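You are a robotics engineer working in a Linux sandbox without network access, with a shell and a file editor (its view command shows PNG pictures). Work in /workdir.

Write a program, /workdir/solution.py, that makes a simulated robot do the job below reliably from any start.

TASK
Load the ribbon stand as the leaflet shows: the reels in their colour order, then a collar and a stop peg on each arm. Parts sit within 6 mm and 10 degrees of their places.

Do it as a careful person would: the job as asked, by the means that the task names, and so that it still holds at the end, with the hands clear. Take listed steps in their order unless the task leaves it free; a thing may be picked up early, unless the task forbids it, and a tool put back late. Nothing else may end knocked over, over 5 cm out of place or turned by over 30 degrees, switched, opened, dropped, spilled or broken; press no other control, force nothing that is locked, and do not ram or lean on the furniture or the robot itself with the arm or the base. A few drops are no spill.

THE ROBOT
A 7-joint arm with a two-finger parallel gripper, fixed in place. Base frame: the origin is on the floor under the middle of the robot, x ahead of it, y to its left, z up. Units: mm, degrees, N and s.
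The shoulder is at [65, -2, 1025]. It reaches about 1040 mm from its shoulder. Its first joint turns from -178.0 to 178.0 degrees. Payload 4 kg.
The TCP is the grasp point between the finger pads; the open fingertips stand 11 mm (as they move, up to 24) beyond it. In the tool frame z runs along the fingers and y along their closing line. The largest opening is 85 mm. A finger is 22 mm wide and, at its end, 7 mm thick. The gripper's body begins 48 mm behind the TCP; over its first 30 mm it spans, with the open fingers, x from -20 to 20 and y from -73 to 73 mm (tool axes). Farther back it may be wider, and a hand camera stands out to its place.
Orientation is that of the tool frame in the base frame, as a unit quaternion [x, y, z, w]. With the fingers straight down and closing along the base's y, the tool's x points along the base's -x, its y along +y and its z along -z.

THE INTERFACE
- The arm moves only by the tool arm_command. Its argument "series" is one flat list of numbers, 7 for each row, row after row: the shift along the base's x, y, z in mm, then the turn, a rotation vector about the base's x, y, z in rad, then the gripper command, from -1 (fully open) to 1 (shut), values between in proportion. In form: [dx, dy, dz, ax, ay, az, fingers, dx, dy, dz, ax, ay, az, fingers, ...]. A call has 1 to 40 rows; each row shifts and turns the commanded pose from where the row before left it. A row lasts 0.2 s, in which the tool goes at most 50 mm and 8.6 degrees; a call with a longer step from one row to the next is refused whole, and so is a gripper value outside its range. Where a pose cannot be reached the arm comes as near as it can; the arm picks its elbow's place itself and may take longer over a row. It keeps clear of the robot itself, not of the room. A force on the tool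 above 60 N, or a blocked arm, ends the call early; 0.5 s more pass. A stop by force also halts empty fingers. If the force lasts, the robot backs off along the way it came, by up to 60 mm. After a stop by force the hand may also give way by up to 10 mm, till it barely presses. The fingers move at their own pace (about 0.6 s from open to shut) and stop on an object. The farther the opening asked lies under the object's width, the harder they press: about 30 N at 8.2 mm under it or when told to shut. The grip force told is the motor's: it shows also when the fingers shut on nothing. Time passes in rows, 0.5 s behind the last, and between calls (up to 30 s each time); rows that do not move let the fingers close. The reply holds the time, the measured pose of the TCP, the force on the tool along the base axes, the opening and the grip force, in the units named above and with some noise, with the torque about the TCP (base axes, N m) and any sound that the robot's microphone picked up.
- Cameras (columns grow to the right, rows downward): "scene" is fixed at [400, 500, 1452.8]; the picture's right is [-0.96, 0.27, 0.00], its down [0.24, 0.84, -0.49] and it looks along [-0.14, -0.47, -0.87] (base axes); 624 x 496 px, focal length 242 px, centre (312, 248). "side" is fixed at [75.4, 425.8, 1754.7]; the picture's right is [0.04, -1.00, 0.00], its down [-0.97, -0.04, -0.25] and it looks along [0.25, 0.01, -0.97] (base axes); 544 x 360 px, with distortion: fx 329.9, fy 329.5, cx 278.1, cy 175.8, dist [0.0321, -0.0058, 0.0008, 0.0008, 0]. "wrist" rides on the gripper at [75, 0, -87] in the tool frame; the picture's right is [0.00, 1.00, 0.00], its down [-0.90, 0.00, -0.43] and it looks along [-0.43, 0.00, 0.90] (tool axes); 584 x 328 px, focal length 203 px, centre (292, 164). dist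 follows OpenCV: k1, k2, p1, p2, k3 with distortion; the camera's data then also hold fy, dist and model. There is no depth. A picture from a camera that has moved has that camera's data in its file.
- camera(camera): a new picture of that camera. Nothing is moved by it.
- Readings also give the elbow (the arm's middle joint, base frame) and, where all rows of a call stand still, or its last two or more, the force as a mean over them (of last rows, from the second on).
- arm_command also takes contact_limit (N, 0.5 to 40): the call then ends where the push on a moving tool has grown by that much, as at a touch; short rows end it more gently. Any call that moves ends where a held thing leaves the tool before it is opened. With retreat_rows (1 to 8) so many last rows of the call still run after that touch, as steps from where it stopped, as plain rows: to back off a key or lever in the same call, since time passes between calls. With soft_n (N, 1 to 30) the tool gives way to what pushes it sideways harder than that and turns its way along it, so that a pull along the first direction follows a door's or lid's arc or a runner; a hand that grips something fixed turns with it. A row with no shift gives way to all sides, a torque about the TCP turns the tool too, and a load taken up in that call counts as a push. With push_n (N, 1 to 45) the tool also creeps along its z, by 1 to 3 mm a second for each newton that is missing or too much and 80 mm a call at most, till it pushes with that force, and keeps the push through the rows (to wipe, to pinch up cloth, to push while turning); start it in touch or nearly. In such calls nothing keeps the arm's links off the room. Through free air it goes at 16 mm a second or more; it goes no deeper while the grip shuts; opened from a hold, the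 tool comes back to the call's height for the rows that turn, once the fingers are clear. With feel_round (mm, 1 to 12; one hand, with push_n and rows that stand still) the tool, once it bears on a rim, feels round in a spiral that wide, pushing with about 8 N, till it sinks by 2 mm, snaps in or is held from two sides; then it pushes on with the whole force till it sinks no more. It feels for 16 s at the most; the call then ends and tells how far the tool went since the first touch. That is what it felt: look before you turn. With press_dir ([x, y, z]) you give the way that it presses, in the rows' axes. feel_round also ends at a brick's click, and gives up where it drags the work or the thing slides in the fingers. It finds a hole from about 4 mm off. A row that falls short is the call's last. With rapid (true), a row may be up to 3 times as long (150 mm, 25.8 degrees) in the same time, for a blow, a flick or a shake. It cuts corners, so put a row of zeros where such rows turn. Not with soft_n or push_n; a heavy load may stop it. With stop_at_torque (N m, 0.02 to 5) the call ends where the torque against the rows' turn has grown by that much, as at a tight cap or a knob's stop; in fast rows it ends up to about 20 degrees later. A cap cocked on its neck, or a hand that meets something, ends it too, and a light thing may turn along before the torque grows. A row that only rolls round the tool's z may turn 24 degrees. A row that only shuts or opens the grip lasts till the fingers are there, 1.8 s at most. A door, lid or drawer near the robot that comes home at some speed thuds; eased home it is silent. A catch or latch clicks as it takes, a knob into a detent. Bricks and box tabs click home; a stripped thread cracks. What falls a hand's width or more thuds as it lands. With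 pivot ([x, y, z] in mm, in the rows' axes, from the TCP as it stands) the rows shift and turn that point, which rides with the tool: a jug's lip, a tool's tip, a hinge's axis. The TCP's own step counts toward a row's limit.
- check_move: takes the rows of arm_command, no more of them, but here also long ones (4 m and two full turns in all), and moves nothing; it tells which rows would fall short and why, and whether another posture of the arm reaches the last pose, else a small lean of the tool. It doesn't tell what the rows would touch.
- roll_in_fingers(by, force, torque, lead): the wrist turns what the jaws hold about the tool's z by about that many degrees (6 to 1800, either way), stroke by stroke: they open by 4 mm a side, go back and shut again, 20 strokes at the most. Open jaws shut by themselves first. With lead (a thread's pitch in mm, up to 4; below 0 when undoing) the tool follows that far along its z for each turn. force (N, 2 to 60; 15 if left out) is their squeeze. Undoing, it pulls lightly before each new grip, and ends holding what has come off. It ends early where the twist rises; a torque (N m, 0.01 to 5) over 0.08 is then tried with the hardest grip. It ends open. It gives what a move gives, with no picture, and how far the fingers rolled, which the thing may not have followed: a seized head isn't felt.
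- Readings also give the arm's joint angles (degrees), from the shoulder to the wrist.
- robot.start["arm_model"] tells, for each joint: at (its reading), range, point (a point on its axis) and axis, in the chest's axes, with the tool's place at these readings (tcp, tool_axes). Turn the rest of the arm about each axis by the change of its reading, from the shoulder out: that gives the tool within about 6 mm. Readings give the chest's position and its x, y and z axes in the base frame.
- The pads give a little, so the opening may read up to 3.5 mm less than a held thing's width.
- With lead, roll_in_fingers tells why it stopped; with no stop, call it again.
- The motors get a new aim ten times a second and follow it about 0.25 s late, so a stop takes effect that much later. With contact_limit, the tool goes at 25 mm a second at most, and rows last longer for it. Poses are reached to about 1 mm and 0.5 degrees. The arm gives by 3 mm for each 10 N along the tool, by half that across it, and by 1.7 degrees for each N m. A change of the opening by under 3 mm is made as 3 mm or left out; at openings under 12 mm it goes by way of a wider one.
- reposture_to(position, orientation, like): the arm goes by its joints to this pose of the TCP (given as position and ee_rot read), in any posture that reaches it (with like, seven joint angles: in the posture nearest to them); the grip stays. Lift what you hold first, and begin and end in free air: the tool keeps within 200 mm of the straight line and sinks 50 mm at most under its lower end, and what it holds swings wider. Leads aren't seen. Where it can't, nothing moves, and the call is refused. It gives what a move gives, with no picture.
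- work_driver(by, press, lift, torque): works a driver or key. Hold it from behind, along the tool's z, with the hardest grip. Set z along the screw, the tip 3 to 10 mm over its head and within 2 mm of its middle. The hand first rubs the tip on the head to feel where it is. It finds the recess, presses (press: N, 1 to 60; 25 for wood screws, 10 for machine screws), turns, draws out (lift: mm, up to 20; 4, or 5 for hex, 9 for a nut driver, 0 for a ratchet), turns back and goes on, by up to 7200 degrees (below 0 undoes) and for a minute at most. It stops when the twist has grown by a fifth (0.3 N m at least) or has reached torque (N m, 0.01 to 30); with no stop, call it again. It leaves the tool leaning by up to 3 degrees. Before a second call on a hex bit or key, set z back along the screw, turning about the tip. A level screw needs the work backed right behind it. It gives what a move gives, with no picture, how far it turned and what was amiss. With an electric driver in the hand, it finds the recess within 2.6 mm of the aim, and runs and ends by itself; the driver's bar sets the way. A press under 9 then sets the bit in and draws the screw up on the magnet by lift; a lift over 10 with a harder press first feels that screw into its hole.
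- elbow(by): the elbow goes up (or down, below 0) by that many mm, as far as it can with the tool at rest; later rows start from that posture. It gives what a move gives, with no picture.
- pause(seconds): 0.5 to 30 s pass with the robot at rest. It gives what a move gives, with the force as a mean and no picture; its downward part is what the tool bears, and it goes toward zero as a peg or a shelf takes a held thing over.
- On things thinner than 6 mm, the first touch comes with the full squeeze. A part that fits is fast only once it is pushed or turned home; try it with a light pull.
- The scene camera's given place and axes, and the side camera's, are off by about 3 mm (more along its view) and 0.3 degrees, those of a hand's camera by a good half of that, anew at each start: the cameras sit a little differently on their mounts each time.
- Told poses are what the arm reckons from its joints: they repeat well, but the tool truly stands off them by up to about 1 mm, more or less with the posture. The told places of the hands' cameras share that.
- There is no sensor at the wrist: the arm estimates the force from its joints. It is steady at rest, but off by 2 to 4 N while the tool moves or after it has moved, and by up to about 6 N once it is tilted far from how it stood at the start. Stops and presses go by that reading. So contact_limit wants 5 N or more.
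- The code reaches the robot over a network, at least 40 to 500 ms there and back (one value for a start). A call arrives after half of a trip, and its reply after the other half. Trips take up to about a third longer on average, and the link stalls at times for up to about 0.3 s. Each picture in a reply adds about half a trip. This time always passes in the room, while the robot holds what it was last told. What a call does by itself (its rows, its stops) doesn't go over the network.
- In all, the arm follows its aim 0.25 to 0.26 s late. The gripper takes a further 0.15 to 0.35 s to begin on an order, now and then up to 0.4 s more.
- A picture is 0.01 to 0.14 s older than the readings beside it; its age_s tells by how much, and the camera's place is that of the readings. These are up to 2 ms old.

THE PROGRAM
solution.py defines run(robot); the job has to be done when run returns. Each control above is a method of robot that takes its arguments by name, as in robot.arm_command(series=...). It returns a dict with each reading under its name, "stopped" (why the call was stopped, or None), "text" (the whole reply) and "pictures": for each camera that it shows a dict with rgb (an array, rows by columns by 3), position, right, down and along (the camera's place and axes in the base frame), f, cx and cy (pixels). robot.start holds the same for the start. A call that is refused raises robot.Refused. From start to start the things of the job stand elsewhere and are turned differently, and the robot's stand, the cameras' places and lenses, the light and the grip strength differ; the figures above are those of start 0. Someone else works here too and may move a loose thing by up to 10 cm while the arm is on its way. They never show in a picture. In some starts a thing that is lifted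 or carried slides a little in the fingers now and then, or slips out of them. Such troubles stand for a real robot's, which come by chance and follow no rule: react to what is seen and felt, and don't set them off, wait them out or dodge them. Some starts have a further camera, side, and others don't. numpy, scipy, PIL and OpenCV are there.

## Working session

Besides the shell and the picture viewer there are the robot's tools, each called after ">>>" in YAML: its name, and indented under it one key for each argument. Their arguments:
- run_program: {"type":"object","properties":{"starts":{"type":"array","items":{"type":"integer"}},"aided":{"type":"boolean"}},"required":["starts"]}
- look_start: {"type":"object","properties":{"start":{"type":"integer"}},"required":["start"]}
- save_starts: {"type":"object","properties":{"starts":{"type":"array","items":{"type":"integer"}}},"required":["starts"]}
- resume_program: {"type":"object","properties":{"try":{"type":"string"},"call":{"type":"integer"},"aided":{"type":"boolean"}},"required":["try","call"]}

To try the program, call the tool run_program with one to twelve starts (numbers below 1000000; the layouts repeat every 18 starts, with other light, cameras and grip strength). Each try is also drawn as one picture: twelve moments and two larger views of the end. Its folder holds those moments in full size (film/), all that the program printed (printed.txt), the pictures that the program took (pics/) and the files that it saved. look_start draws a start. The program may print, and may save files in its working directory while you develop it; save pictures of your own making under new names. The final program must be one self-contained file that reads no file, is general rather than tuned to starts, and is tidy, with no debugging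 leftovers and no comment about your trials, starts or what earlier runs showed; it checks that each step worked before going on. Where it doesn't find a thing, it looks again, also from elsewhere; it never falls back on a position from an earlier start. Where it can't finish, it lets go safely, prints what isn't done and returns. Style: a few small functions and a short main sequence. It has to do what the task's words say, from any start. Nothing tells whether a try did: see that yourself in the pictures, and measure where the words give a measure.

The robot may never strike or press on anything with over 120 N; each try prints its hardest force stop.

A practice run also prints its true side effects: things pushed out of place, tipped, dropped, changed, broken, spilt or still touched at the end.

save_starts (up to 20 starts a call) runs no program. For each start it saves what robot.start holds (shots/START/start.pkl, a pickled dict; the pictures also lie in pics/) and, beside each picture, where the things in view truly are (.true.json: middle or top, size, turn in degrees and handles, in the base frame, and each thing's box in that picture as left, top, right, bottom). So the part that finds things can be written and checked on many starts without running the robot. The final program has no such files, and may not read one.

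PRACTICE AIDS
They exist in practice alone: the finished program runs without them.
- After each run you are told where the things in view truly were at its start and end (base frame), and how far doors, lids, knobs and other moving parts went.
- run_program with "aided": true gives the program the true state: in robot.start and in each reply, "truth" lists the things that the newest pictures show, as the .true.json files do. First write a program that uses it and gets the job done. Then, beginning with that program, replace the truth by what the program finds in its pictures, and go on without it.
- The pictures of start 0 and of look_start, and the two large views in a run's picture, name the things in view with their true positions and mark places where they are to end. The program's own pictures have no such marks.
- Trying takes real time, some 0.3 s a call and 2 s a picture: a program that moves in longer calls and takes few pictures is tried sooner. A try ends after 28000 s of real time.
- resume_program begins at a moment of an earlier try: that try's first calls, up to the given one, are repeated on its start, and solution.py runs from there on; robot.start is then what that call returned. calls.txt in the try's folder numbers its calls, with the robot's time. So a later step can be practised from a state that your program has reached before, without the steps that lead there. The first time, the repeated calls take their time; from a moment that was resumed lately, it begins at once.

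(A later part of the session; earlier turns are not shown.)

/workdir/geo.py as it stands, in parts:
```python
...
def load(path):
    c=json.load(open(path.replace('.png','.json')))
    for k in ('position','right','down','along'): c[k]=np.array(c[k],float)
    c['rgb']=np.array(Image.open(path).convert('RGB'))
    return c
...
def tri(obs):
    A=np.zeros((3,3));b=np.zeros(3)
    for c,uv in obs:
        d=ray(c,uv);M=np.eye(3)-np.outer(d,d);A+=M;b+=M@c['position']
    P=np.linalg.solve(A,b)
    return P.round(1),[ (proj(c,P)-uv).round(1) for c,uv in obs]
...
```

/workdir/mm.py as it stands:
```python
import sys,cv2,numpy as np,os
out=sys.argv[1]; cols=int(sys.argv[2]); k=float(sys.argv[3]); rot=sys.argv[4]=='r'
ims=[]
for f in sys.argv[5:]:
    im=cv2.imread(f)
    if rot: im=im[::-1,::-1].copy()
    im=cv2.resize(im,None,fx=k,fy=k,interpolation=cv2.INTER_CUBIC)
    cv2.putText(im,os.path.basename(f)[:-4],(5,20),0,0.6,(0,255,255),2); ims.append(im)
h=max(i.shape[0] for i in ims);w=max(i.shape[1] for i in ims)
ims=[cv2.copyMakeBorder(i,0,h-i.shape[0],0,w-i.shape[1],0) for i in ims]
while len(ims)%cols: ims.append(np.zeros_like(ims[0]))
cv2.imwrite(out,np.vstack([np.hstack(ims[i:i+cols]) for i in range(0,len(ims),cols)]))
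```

View /workdir/v/a.png

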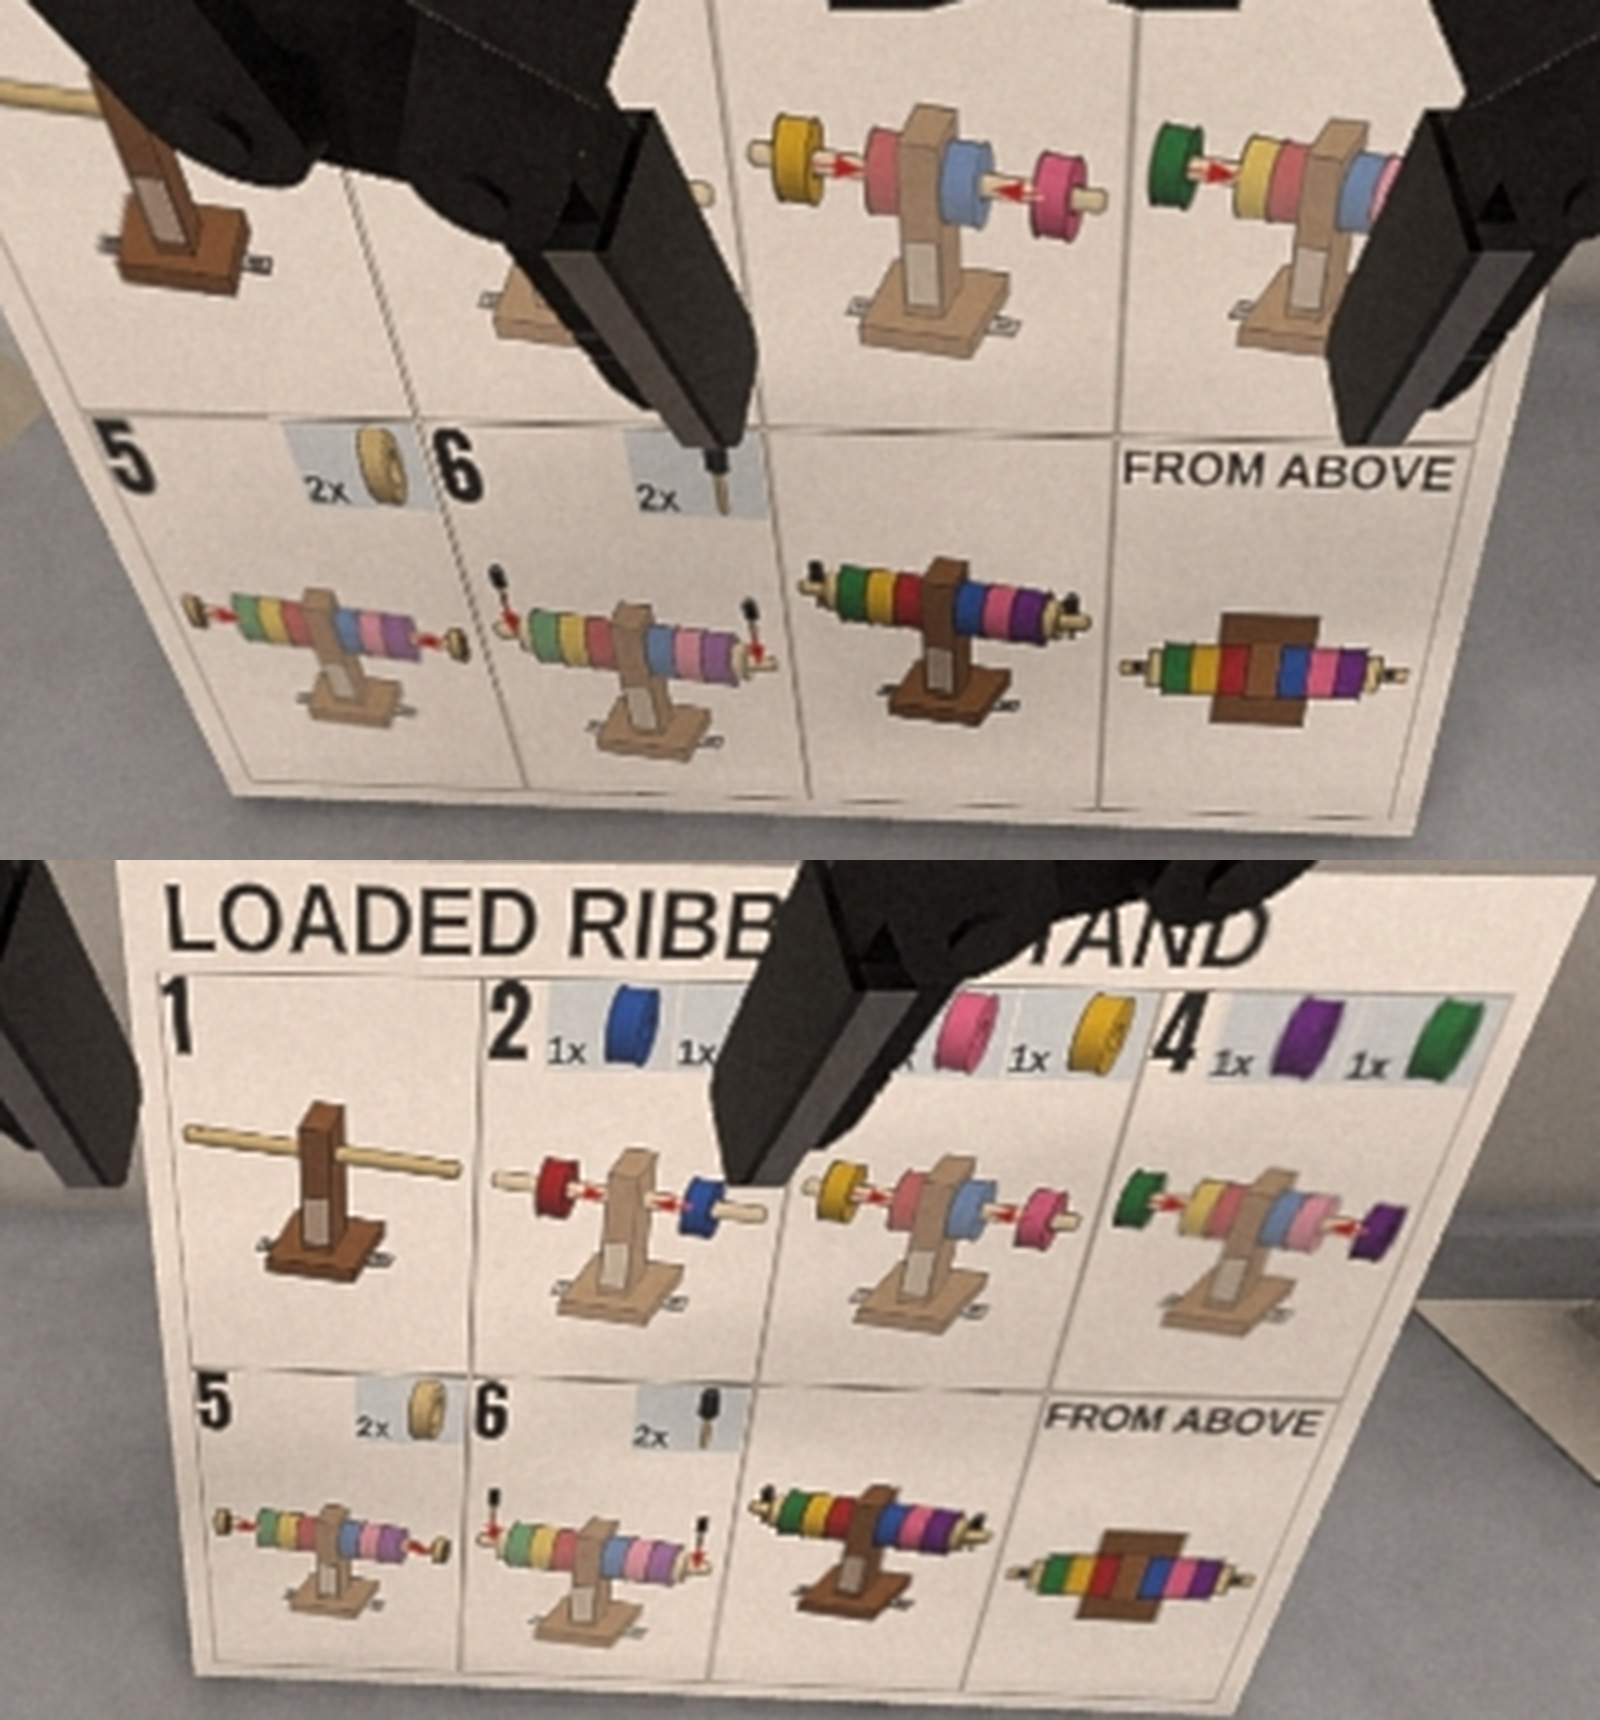

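```bash
cd /workdir; cat > zg.py <<'E'
import sys,cv2,numpy as np
def zg(path,box,k):
    im=cv2.imread(path)[box[1]:box[3],box[0]:box[2]]
    im=cv2.resize(im,None,fx=k,fy=k,interpolation=cv2.INTER_CUBIC)
    st=10 if k>=5 else 20
    for x in range(-(-box[0]//st)*st,box[2],st):
        X=int((x-box[0]+.5)*k); cv2.line(im,(X,0),(X,8),(0,255,255),1); cv2.putText(im,str(x),(X-12,20),0,0.35,(0,255,255),1)
        for y in range(-(-box[1]//st)*st,box[3],st):
            cv2.circle(im,(X,int((y-box[1]+.5)*k)),1,(255,255,0),-1)
    for y in range(-(-box[1]//st)*st,box[3],st):
        Y=int((y-box[1]+.5)*k); cv2.line(im,(0,Y),(8,Y),(0,255,255),1); cv2.putText(im,str(y),(10,Y+4),0,0.35,(0,255,255),1)
    return im
def stack(rows,out):
    R=[]
    for r in rows:
        h=max(i.shape[0] for i in r); R.append(np.hstack([cv2.copyMakeBorder(i,0,h-i.shape[0],0,4,0) for i in r]))
    w=max(i.shape[1] for i in R)
    cv2.imwrite(out,np.vstack([cv2.copyMakeBorder(i,0,4,0,w-i.shape[1],0) for i in R]))
E
python3 -c "
from zg import *
p='runs/003_start0/pics/%03d_wrist.png'
stack([[zg(p%18,(200,100,545,230),4)],[zg(p%20,(200,70,565,290),4)],[zg(p%25,(225,0,315,70),6),zg(p%32,(380,90,440,150),7),zg(p%22,(0,190,70,240),7)]],'v/a.png')"
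```

```text
(no output)
```

View /workdir/v/a.png

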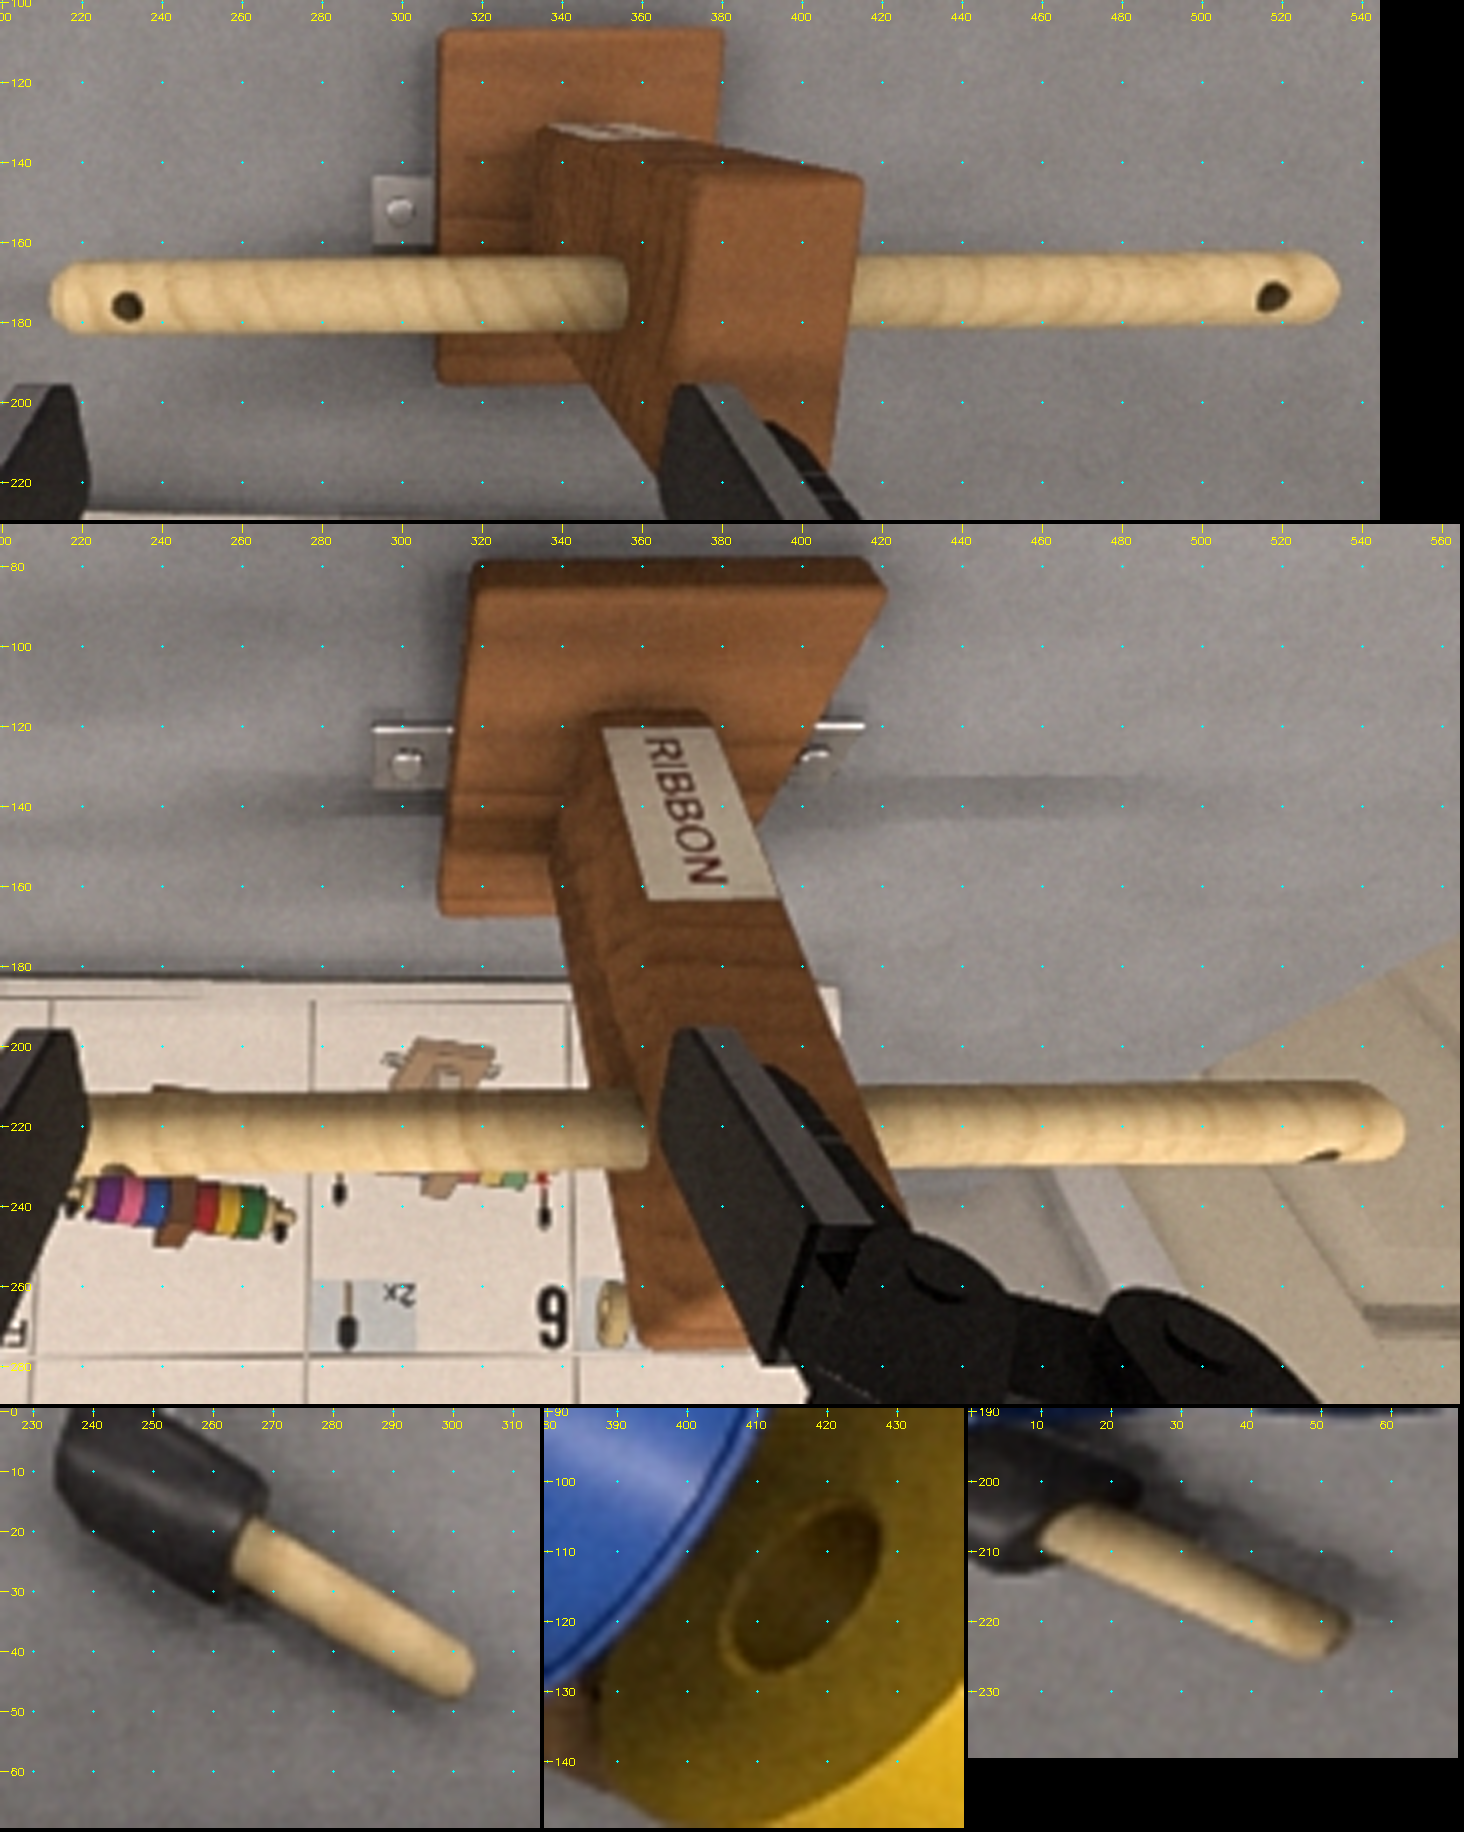

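```bash
cd /workdir; cat > t1.py <<'E'
from geo import *
p='runs/003_start0/pics/%03d_wrist.png'
C={i:load(p%i) for i in (2,4,18,20,22,25,27,30,32,37,39)}
def dark(i,uv,r=7):
    g=C[i]['rgb'].astype(float).sum(2); x,y=map(int,uv)
    w=g[y-r:y+r+1,x-r:x+r+1]; lo=w.min(); m=np.clip((lo+120-w)/60,0,1)
    yy,xx=np.mgrid[y-r:y+r+1,x-r:x+r+1]
    return np.array([(m*xx).sum(),(m*yy).sum()])/m.sum()+0.5
f=lambda x,y:(583-x,327-y)
A=[(18,(231,176)),(4,f(978-584,264)),(37,f(627-584,1482-1312)),(2,f(350,130))]
B=[(18,(518,174)),(4,f(770-584,264)),(37,f(888-584,1613-1312)),(2,f(233,130))]
for S in (A,B):
    o=[(C[i],dark(i,uv,2 if i==2 else 3 if i==4 else 6)) for i,uv in S]; print([x[1].round(1) for x in o]); print(tri(o))
H1=[(22,f(1293-1168,891-656)),(25,f(440,1221-984)),(39,f(1480-1168,1354-1312)),(2,f(282,234))]
H2=[(22,f(1375-1168,891-656)),(25,f(511,1221-984)),(39,f(1435-1168,1350-1312)),(2,f(300,234))]
for S in (H1,H2):
    o=[(C[i],dark(i,uv,2 if i==2 else 5 if i==39 else 9)) for i,uv in S]; print([x[1].round(1) for x in o]); print(tri(o))
for i in C: print(i,C[i]['position'],C[i]['along'])
E
python3 t1.py
```

```text
[array([232.2, 176.7]), array([190.3,  63.4]), array([543.4, 154.5]), array([234., 198.])]
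(array([535.2, 423.4, 848.7]), [array([-0.6, -0.7]), array([0.2, 1.3]), array([-2.2,  0.8]), array([0.1, 0.2])])
[array([518.2, 174.2]), array([397.5,  63.7]), array([278.5,  26.1]), array([351.1, 198.3])]
(array([368.6, 590.8, 848.3]), [array([-1. , -0.3]), array([-0.4,  1.4]), array([-1.2,  2.3]), array([0.1, 0.2])])
[array([458.4,  91.5]), array([143.8,  90.5]), array([272.6, 282.5]), array([303.5,  94. ])]
(array([302.1, 387.9, 763.1]), [array([-2. ,  0.2]), array([-0.8,  0.2]), array([-0.8,  0.4]), array([0.2, 0.1])])
[array([376.3,  92.1]), array([72.6, 90.8]), array([315.8, 290.5]), array([281.7,  93.9])]
(array([333.1, 357. , 763.2]), [array([-1.5,  0.2]), array([-0.2,  0.3]), array([-0.9,  0.4]), array([0. , 0.1])])
2 [ 283.2  337.  1186.7] [ 0.3072  0.3057 -0.9012]
4 [ 408.7  461.  1098.6] [ 0.4569  0.4564 -0.7635]
18 [ 466.8  426.3 1010. ] [ 0.1585  0.1549 -0.9751]
20 [387.5 345.6 902.4] [ 0.5624  0.5668 -0.602 ]
22 [360.1 320.5 877.4] [ 0.2698  0.2759 -0.9225]
25 [232.6 448.7 897.8] [ 0.2715  0.2754 -0.9222]
27 [486.6 195.  897.7] [ 0.2709  0.2758 -0.9222]
30 [535.2 204.8 924.1] [ 0.1282  0.4082 -0.9038]
32 [535.7 203.2 916.6] [ 0.1191  0.416  -0.9016]
37 [ 378.1  550.  1021.5] [-0.2113 -0.3307 -0.9198]
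39 [376.8 549.8 880.5] [-0.0983 -0.4412 -0.892 ]
```

```bash
cd /workdir; cat > lib0.py <<'E'
import numpy as np, pickle
from scipy.spatial.transform import Rotation as Rot
np.set_printoptions(precision=2,suppress=True,linewidth=160)
Z=np.array([0,0,1.0])
def unit(v): v=np.asarray(v,float); return v/np.linalg.norm(v)
def hd(a): a=np.radians(a); return np.array([np.cos(a),np.sin(a),0])
def ori(heading,pitch=0):
    """camera looks toward heading; pitch>0 tips the fingers toward heading"""
    f=hd(heading); p=np.radians(pitch)
    z=-Z*np.cos(p)+f*np.sin(p); x=-f*np.cos(p)-Z*np.sin(p)
    return Rot.from_matrix(np.column_stack([x,np.cross(z,x),z]))
class Arm:
    def __init__(s,robot):
        s.r=robot; s.last=robot.start; s.g=-1; s.log=[]
    @property
    def p(s): return np.array(s.last['position'],float)
    @property
    def R(s): return Rot.from_quat(s.last['ee_rot'])
    def go(s,p=None,R=None,g=None,step=45,rest=0,**kw):
        if g is not None: s.g=g
        d=np.zeros(3) if p is None else np.array(p,float)-s.p; w=np.zeros(3) if R is None else (R*s.R.inv()).as_rotvec()
        n=int(max(1,np.ceil(np.linalg.norm(d)/step),np.ceil(np.degrees(np.linalg.norm(w))/8)))
        rows=[[*(d/n),*(w/n),s.g]]*n+[[0]*6+[s.g]]*rest
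        for i in range(0,len(rows),40):
            s.last=s.r.arm_command(series=[float(x) for r in rows[i:i+40] for x in r],**kw)
            if s.last['stopped']: print('STOP',s.last['stopped']); break
        if 'out of reach' in s.last['text']: print(s.last['text'])
        return s.last
    def fine(s,p,R,n=2,v=False):
        for i in range(n):
            s.go(p,R,rest=1)
            if v: print('  err',s.p-p,np.degrees((s.R*R.inv()).as_rotvec()))
    def cam_at(s,c,R):
        return s.go(np.array(c)-R.apply([75,0,-87]),R,rest=1)
    def shot(s,cam='wrist'):
        s.last=s.r.camera(camera=cam) if False else s.last
        r=s.r.camera(camera=cam); s.log.append(r)
        return r['pictures'][cam]
    def say(s,t=''):
        l=s.last; print(t,'t',l['t'],'p',s.p,'F',l['ft_force'],'w',l['width'],'gf',l['gripper_force'],'q',l['joint angles'])
        for x in l['text'].split('\n'):
            if x.split(':')[0] not in l: print('   >',x[:300])
E
cat lib0.py > solution.py; cat >> solution.py <<'E'
def run(robot):
    a=Arm(robot)
    n=hd(45);u=hd(135)
    C=np.array([334.5,391,0]); HR=np.array([535.2,423.4,848.5]); HL=np.array([368.6,590.8,848.5]); S=(HR+HL)/2*[1,1,0]
    a.go(C+Z*1080,ori(-45)); a.say(); a.shot()
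    print(a.log[-1]['text'], a.log[-1].keys())
    a.fine(C+Z*1080,ori(-45),4,True)
    a.fine(HL+Z*120,ori(-45),3,True); a.shot()
    a.cam_at(HL+Z*130,ori(-45,-20)); a.say(); a.shot()
    a.cam_at(HL+Z*100+u*70,ori(-45,10)); a.say(); a.shot()
    a.fine(HL+Z*25,ori(-45),3,True); a.shot(); a.shot('scene'); a.shot('side')
    a.go(S+Z*1050-n*50,ori(-45)); a.shot()
    a.go(S+Z*1050-n*120,ori(-135)); a.say(); a.shot()
    a.go(S+Z*1000-n*120,ori(-135,-20)); a.say(); a.shot()
    a.go(S+Z*1050-n*50,ori(-225)); a.say(); a.shot()
    a.fine(HR+Z*120,ori(-225),3,True); a.shot()
    a.cam_at(HR+Z*130,ori(-225,-20)); a.say(); a.shot()
    a.fine(HR+Z*25,ori(-225),3,True); a.shot()
    a.go(HR+Z*150)
    a.go(np.array([484,242,900]),ori(-225)); a.shot()
    a.go(np.array([484,242,830]),ori(-225)); a.shot()
    a.go(np.array([525,201,810]),ori(-225)); a.shot()
    a.go(np.array([402,324,830]),ori(-225)); a.shot()
    a.go(np.array([317,372,830]),ori(-225)); a.shot()
    a.go(np.array([317,372,1000]),ori(-135)); a.shot('scene')
    for g in (-0.4,0.2,0.65,1):
        a.go(g=g,rest=4); a.say(); a.shot(); a.shot('scene')
    a.go(g=0.65,rest=4)
    a.go(HR+Z*120,ori(-100,-45)); a.say()
    a.go(HR+Z*120,ori(-100,-90)); a.say(); a.shot(); a.shot('scene'); a.shot('side')
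    a.fine(HR+Z*50-hd(80)*17,ori(-100,-90),4,True); a.say(); a.shot()
    a.go(HR+Z*150)
    a.go(HL+Z*150,ori(-170,-90)); a.say(); a.shot('scene'); a.shot('side')
    a.fine(HL+Z*50-hd(10)*17,ori(-170,-90),4,True); a.say(); a.shot()
    a.go(HL+Z*150)
    pickle.dump(a.log,open('log.pkl','wb'))
E
```

```text
(no output)
```

>>> run_program:
  starts: [0]

```text
start 0: the program ran to its end; ended at 88 s after 84 calls; force stops 0; side effects: none; picture: runs/004_start0/film.png
truly, at the start (base frame, mm): narrow ribbon reel middle [226.0, 499.0, 763.0], turned 130.0 degrees; narrow ribbon reel middle [443.0, 283.0, 763.0], turned 130.0 degrees; narrow ribbon reel middle [267.0, 458.0, 763.0], turned 130.0 degrees; narrow ribbon reel middle [484.0, 242.0, 763.0], turned 130.0 degrees; narrow ribbon reel middle [185.0, 540.0, 763.0], turned 130.0 degrees; narrow ribbon reel middle [402.0, 324.0, 763.0], turned 130.0 degrees; wooden collar middle [144.0, 581.0, 754.0], turned -49.0 degrees; stop peg middle [219.0, 417.0, 737.0], turned 17.0 degrees; wooden collar middle [525.0, 201.0, 754.0], turned -49.0 degrees; stop peg middle [582.0, 234.0, 737.0], turned 8.0 degrees
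truly, at the end (base frame, mm): narrow ribbon reel middle [226.0, 499.0, 763.0], turned 130.0 degrees; narrow ribbon reel middle [443.0, 283.0, 763.0], turned 130.0 degrees; narrow ribbon reel middle [267.0, 458.0, 763.0], turned 130.0 degrees; narrow ribbon reel middle [484.0, 242.0, 763.0], turned 130.0 degrees; narrow ribbon reel middle [185.0, 540.0, 763.0], turned 130.0 degrees; narrow ribbon reel middle [402.0, 324.0, 763.0], turned 130.0 degrees; stop peg middle [219.0, 417.0, 737.0], turned 17.0 degrees; wooden collar middle [525.0, 201.0, 754.0], turned -49.0 degrees; stop peg middle [582.0, 234.0, 737.0], turned 8.0 degrees; leaflet middle [667.0, 591.0, 863.0], turned -47.0 degrees
6 871.2] F [1.7, 1.8, 0.2] w 85.2 gf 0.0 q [49.4, 54.1, -0.4, 56.3, -21.3, 68.8, 93.1]
 t 13.9 p [381.2 576.9 875.5] F [0.7, -0.5, 0.2] w 85.2 gf 0.0 q [69.2, 60.9, 14.1, 38.6, -2.8, 84.4, 73.4]
  err [0.5 0.9 0.8] [ 0.11 -0.04 -0.03]
  err [ 0.  -1.  -0.7] [ 0.11 -0.04 -0.03]
  err [0.3 0.1 0.4] [-0.36  0.03 -0.03]
 t 23.1 p [ 366.7  422.  1049.2] F [0.4, 1.1, -0.2] w 85.2 gf 0.0 q [69.8, 30.9, 29.6, 67.0, -15.0, 85.5, 2.3]
 t 24.6 p [ 367.1  422.8 1000.7] F [-0.6, 0.6, 0.0] w 85.2 gf 0.0 q [81.3, 20.2, 34.3, 97.0, -12.6, 46.8, 1.4]
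 t 27.9 p [ 416.1  470.9 1048.9] F [-0.3, -0.2, 0.4] w 85.2 gf 0.0 q [70.3, 45.2, 48.6, 46.9, -32.1, 98.0, -81.8]
  err [0.2 0.3 0.3] [ 0.19  0.17 -0.03]
  err [ 0.2 -0.3  0.5] [ 0.08 -0.41 -0.13]
  err [ 0.  -0.2 -0.8] [ 0.19  0.17 -0.03]
 t 33.6 p [506.2 453.1 871.9] F [-1.9, -1.7, 0.3] w 85.2 gf 0.1 q [74.2, 62.9, 55.3, 54.1, -27.6, 77.8, -80.3]
  err [-0.2 -0.2 -0.8] [-0.17  0.19 -0.03]
  err [ 0.8 -0.4  0.5] [-0.21  0.09 -0.03]
  err [-0.2  0.6 -0.4] [ 0.21 -0.09 -0.03]
 t 54.9 p [316.8 373.  999.8] F [0.4, 1.1, -0.3] w 60.5 gf 0.0 q [76.3, 23.3, 31.2, 88.6, -12.8, 71.7, 1.6]
 t 57.4 p [316.9 372.9 999.7] F [0.4, 1.0, -0.2] w 34.5 gf 0.1 q [76.3, 23.3, 31.2, 88.6, -12.8, 71.7, 1.6]
 t 59.6 p [316.9 372.9 999.7] F [0.5, 1.0, -0.2] w 15.2 gf 0.0 q [76.3, 23.3, 31.2, 88.6, -12.8, 71.7, 1.6]
 t 62.1 p [316.9 372.9 999.7] F [0.5, 1.0, -0.2] w 0.0 gf 22.5 q [76.3, 23.3, 31.2, 88.6, -12.8, 71.7, 1.6]
 t 67.5 p [534.6 424.  967.9] F [0.9, 0.2, 0.0] w 14.8 gf 0.2 q [6.3, 37.4, -30.5, 92.9, -36.0, 29.1, 81.2]
 t 70.2 p [535.8 423.  968.5] F [2.0, 3.1, 0.4] w 14.8 gf 0.0 q [-25.8, 99.5, -87.5, 106.3, -29.8, -0.9, 129.8]
  err [ 0.35 -0.56  0.3 ] [-0.01 -0.11  0.02]
  err [ 0.25 -0.46  0.2 ] [-0.01 -0.11  0.02]
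  err [-0.85 -0.16  0.2 ] [ 0.25  0.21 -0.1 ]
  err [0.35 0.44 0.4 ] [-0.35 -0.08 -0.1 ]
 t 75.8 p [532.6 407.1 898.9] F [3.0, 3.1, -0.1] w 14.8 gf 0.1 q [-28.8, 106.9, -82.6, 104.9, -23.8, 3.2, 132.2]
 t 80.8 p [369.  590.6 997.7] F [-0.9, -0.1, -1.0] w 14.8 gf 0.2 q [63.4, 116.6, -125.2, 85.8, 50.3, -117.5, 122.7]
  err [ 1.44  2.05 17.4 ] [ 1.71 -0.91 -0.1 ]
STOP stopped in row 2: the arm was blocked (upper arm on something outside); the commanded pose is now the measured one
  err [-2.56 -0.25 27.1 ] [ 1.36 -0.69  0.39]
  err [-0.66  1.75 11.1 ] [ 1.1  -0.47 -0.02]
  err [-2.66  2.75  7.6 ] [ 0.27 -0.3   0.31]
 t 86.4 p [349.2 590.6 906.1] F [-2.0, 0.1, 0.3] w 14.8 gf 0.1 q [63.6, 124.5, -120.2, 83.0, 51.9, -117.2, 112.7]
```

```bash
cd /workdir; head -40 runs/004_start0/printed.txt; ls runs/004_start0 runs/004_start0/pics | grep -v json | tr '\n' ' '; python3 mm.py v/a.png 3 1 n $(ls runs/004_start0/pics/*wrist.png | tail -n +2)
```

```text
 t 1.8 p [ 335.5  390.7 1079. ] F [-0.5, 0.4, -0.5] w 85.2 gf 0.1 q [60.2, 23.1, 9.1, 71.2, -3.6, 86.2, 83.4]
taken dict_keys(['stopped', 'text', 'taken', 'pictures'])
  err [-0.6  0.4  1.8] [0.   0.   0.08]
  err [ 0.2 -0.1 -0.7] [-0.11  0.04  0.08]
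  err [-0.2 -0.1  0.2] [ 0.25 -0.6  -0.03]
  err [-0.1  0.  -0.1] [-0.11  0.04 -0.03]
  err [-0.2 -0.2  0.1] [-0.11  0.04 -0.03]
  err [ 0.1  0.3 -0.6] [-0.11  0.04 -0.03]
  err [0.3 0.3 0.7] [-0.11  0.04 -0.03]
 t 12.0 p [397.7 561.6 871.2] F [1.7, 1.8, 0.2] w 85.2 gf 0.0 q [49.4, 54.1, -0.4, 56.3, -21.3, 68.8, 93.1]
 t 13.9 p [381.2 576.9 875.5] F [0.7, -0.5, 0.2] w 85.2 gf 0.0 q [69.2, 60.9, 14.1, 38.6, -2.8, 84.4, 73.4]
  err [0.5 0.9 0.8] [ 0.11 -0.04 -0.03]
  err [ 0.  -1.  -0.7] [ 0.11 -0.04 -0.03]
  err [0.3 0.1 0.4] [-0.36  0.03 -0.03]
 t 23.1 p [ 366.7  422.  1049.2] F [0.4, 1.1, -0.2] w 85.2 gf 0.0 q [69.8, 30.9, 29.6, 67.0, -15.0, 85.5, 2.3]
 t 24.6 p [ 367.1  422.8 1000.7] F [-0.6, 0.6, 0.0] w 85.2 gf 0.0 q [81.3, 20.2, 34.3, 97.0, -12.6, 46.8, 1.4]
 t 27.9 p [ 416.1  470.9 1048.9] F [-0.3, -0.2, 0.4] w 85.2 gf 0.0 q [70.3, 45.2, 48.6, 46.9, -32.1, 98.0, -81.8]
  err [0.2 0.3 0.3] [ 0.19  0.17 -0.03]
  err [ 0.2 -0.3  0.5] [ 0.08 -0.41 -0.13]
  err [ 0.  -0.2 -0.8] [ 0.19  0.17 -0.03]
 t 33.6 p [506.2 453.1 871.9] F [-1.9, -1.7, 0.3] w 85.2 gf 0.1 q [74.2, 62.9, 55.3, 54.1, -27.6, 77.8, -80.3]
  err [-0.2 -0.2 -0.8] [-0.17  0.19 -0.03]
  err [ 0.8 -0.4  0.5] [-0.21  0.09 -0.03]
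  err [-0.2  0.6 -0.4] [ 0.21 -0.09 -0.03]
 t 54.9 p [316.8 373.  999.8] F [0.4, 1.1, -0.3] w 60.5 gf 0.0 q [76.3, 23.3, 31.2, 88.6, -12.8, 71.7, 1.6]
 t 57.4 p [316.9 372.9 999.7] F [0.4, 1.0, -0.2] w 34.5 gf 0.1 q [76.3, 23.3, 31.2, 88.6, -12.8, 71.7, 1.6]
 t 59.6 p [316.9 372.9 999.7] F [0.5, 1.0, -0.2] w 15.2 gf 0.0 q [76.3, 23.3, 31.2, 88.6, -12.8, 71.7, 1.6]
 t 62.1 p [316.9 372.9 999.7] F [0.5, 1.0, -0.2] w 0.0 gf 22.5 q [76.3, 23.3, 31.2, 88.6, -12.8, 71.7, 1.6]
 t 67.5 p [534.6 424.  967.9] F [0.9, 0.2, 0.0] w 14.8 gf 0.2 q [6.3, 37.4, -30.5, 92.9, -36.0, 29.1, 81.2]
 t 70.2 p [535.8 423.  968.5] F [2.0, 3.1, 0.4] w 14.8 gf 0.0 q [-25.8, 99.5, -87.5, 106.3, -29.8, -0.9, 129.8]
  err [ 0.35 -0.56  0.3 ] [-0.01 -0.11  0.02]
  err [ 0.25 -0.46  0.2 ] [-0.01 -0.11  0.02]
  err [-0.85 -0.16  0.2 ] [ 0.25  0.21 -0.1 ]
  err [0.35 0.44 0.4 ] [-0.35 -0.08 -0.1 ]
 t 75.8 p [532.6 407.1 898.9] F [3.0, 3.1, -0.1] w 14.8 gf 0.1 q [-28.8, 106.9, -82.6, 104.9, -23.8, 3.2, 132.2]
 t 80.8 p [369.  590.6 997.7] F [-0.9, -0.1, -1.0] w 14.8 gf 0.2 q [63.4, 116.6, -125.2, 85.8, 50.3, -117.5, 122.7]
  err [ 1.44  2.05 17.4 ] [ 1.71 -0.91 -0.1 ]
STOP stopped in row 2: the arm was blocked (upper arm on something outside); the commanded pose is now the measured one
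  err [-2.56 -0.25 27.1 ] [ 1.36 -0.69  0.39]
  err [-0.66  1.75 11.1 ] [ 1.1  -0.47 -0.02]
runs/004_start0: calls.txt film film.png log.pkl pics printed.txt solution.py  runs/004_start0/pics: 000_scene.png 000_side.png 000_wrist.png 002_wrist.png 012_wrist.png 014_wrist.png 016_wrist.png 021_wrist.png 022_scene.png 023_side.png 025_wrist.png 028_wrist.png 030_wrist.png 032_wrist.png 037_wrist.png 039_wrist.png 044_wrist.png 048_wrist.png 050_wrist.png 052_wrist.png 055_wrist.png 057_wrist.png 059_scene.png 061_wrist.png 062_scene.png 064_wrist.png 065_scene.png 067_wrist.png 068_scene.png 070_wrist.png 071_scene.png 076_wrist.png 077_scene.png 078_side.png 084_wrist.png 087_scene.png 088_side.png 094_wrist.png 
```

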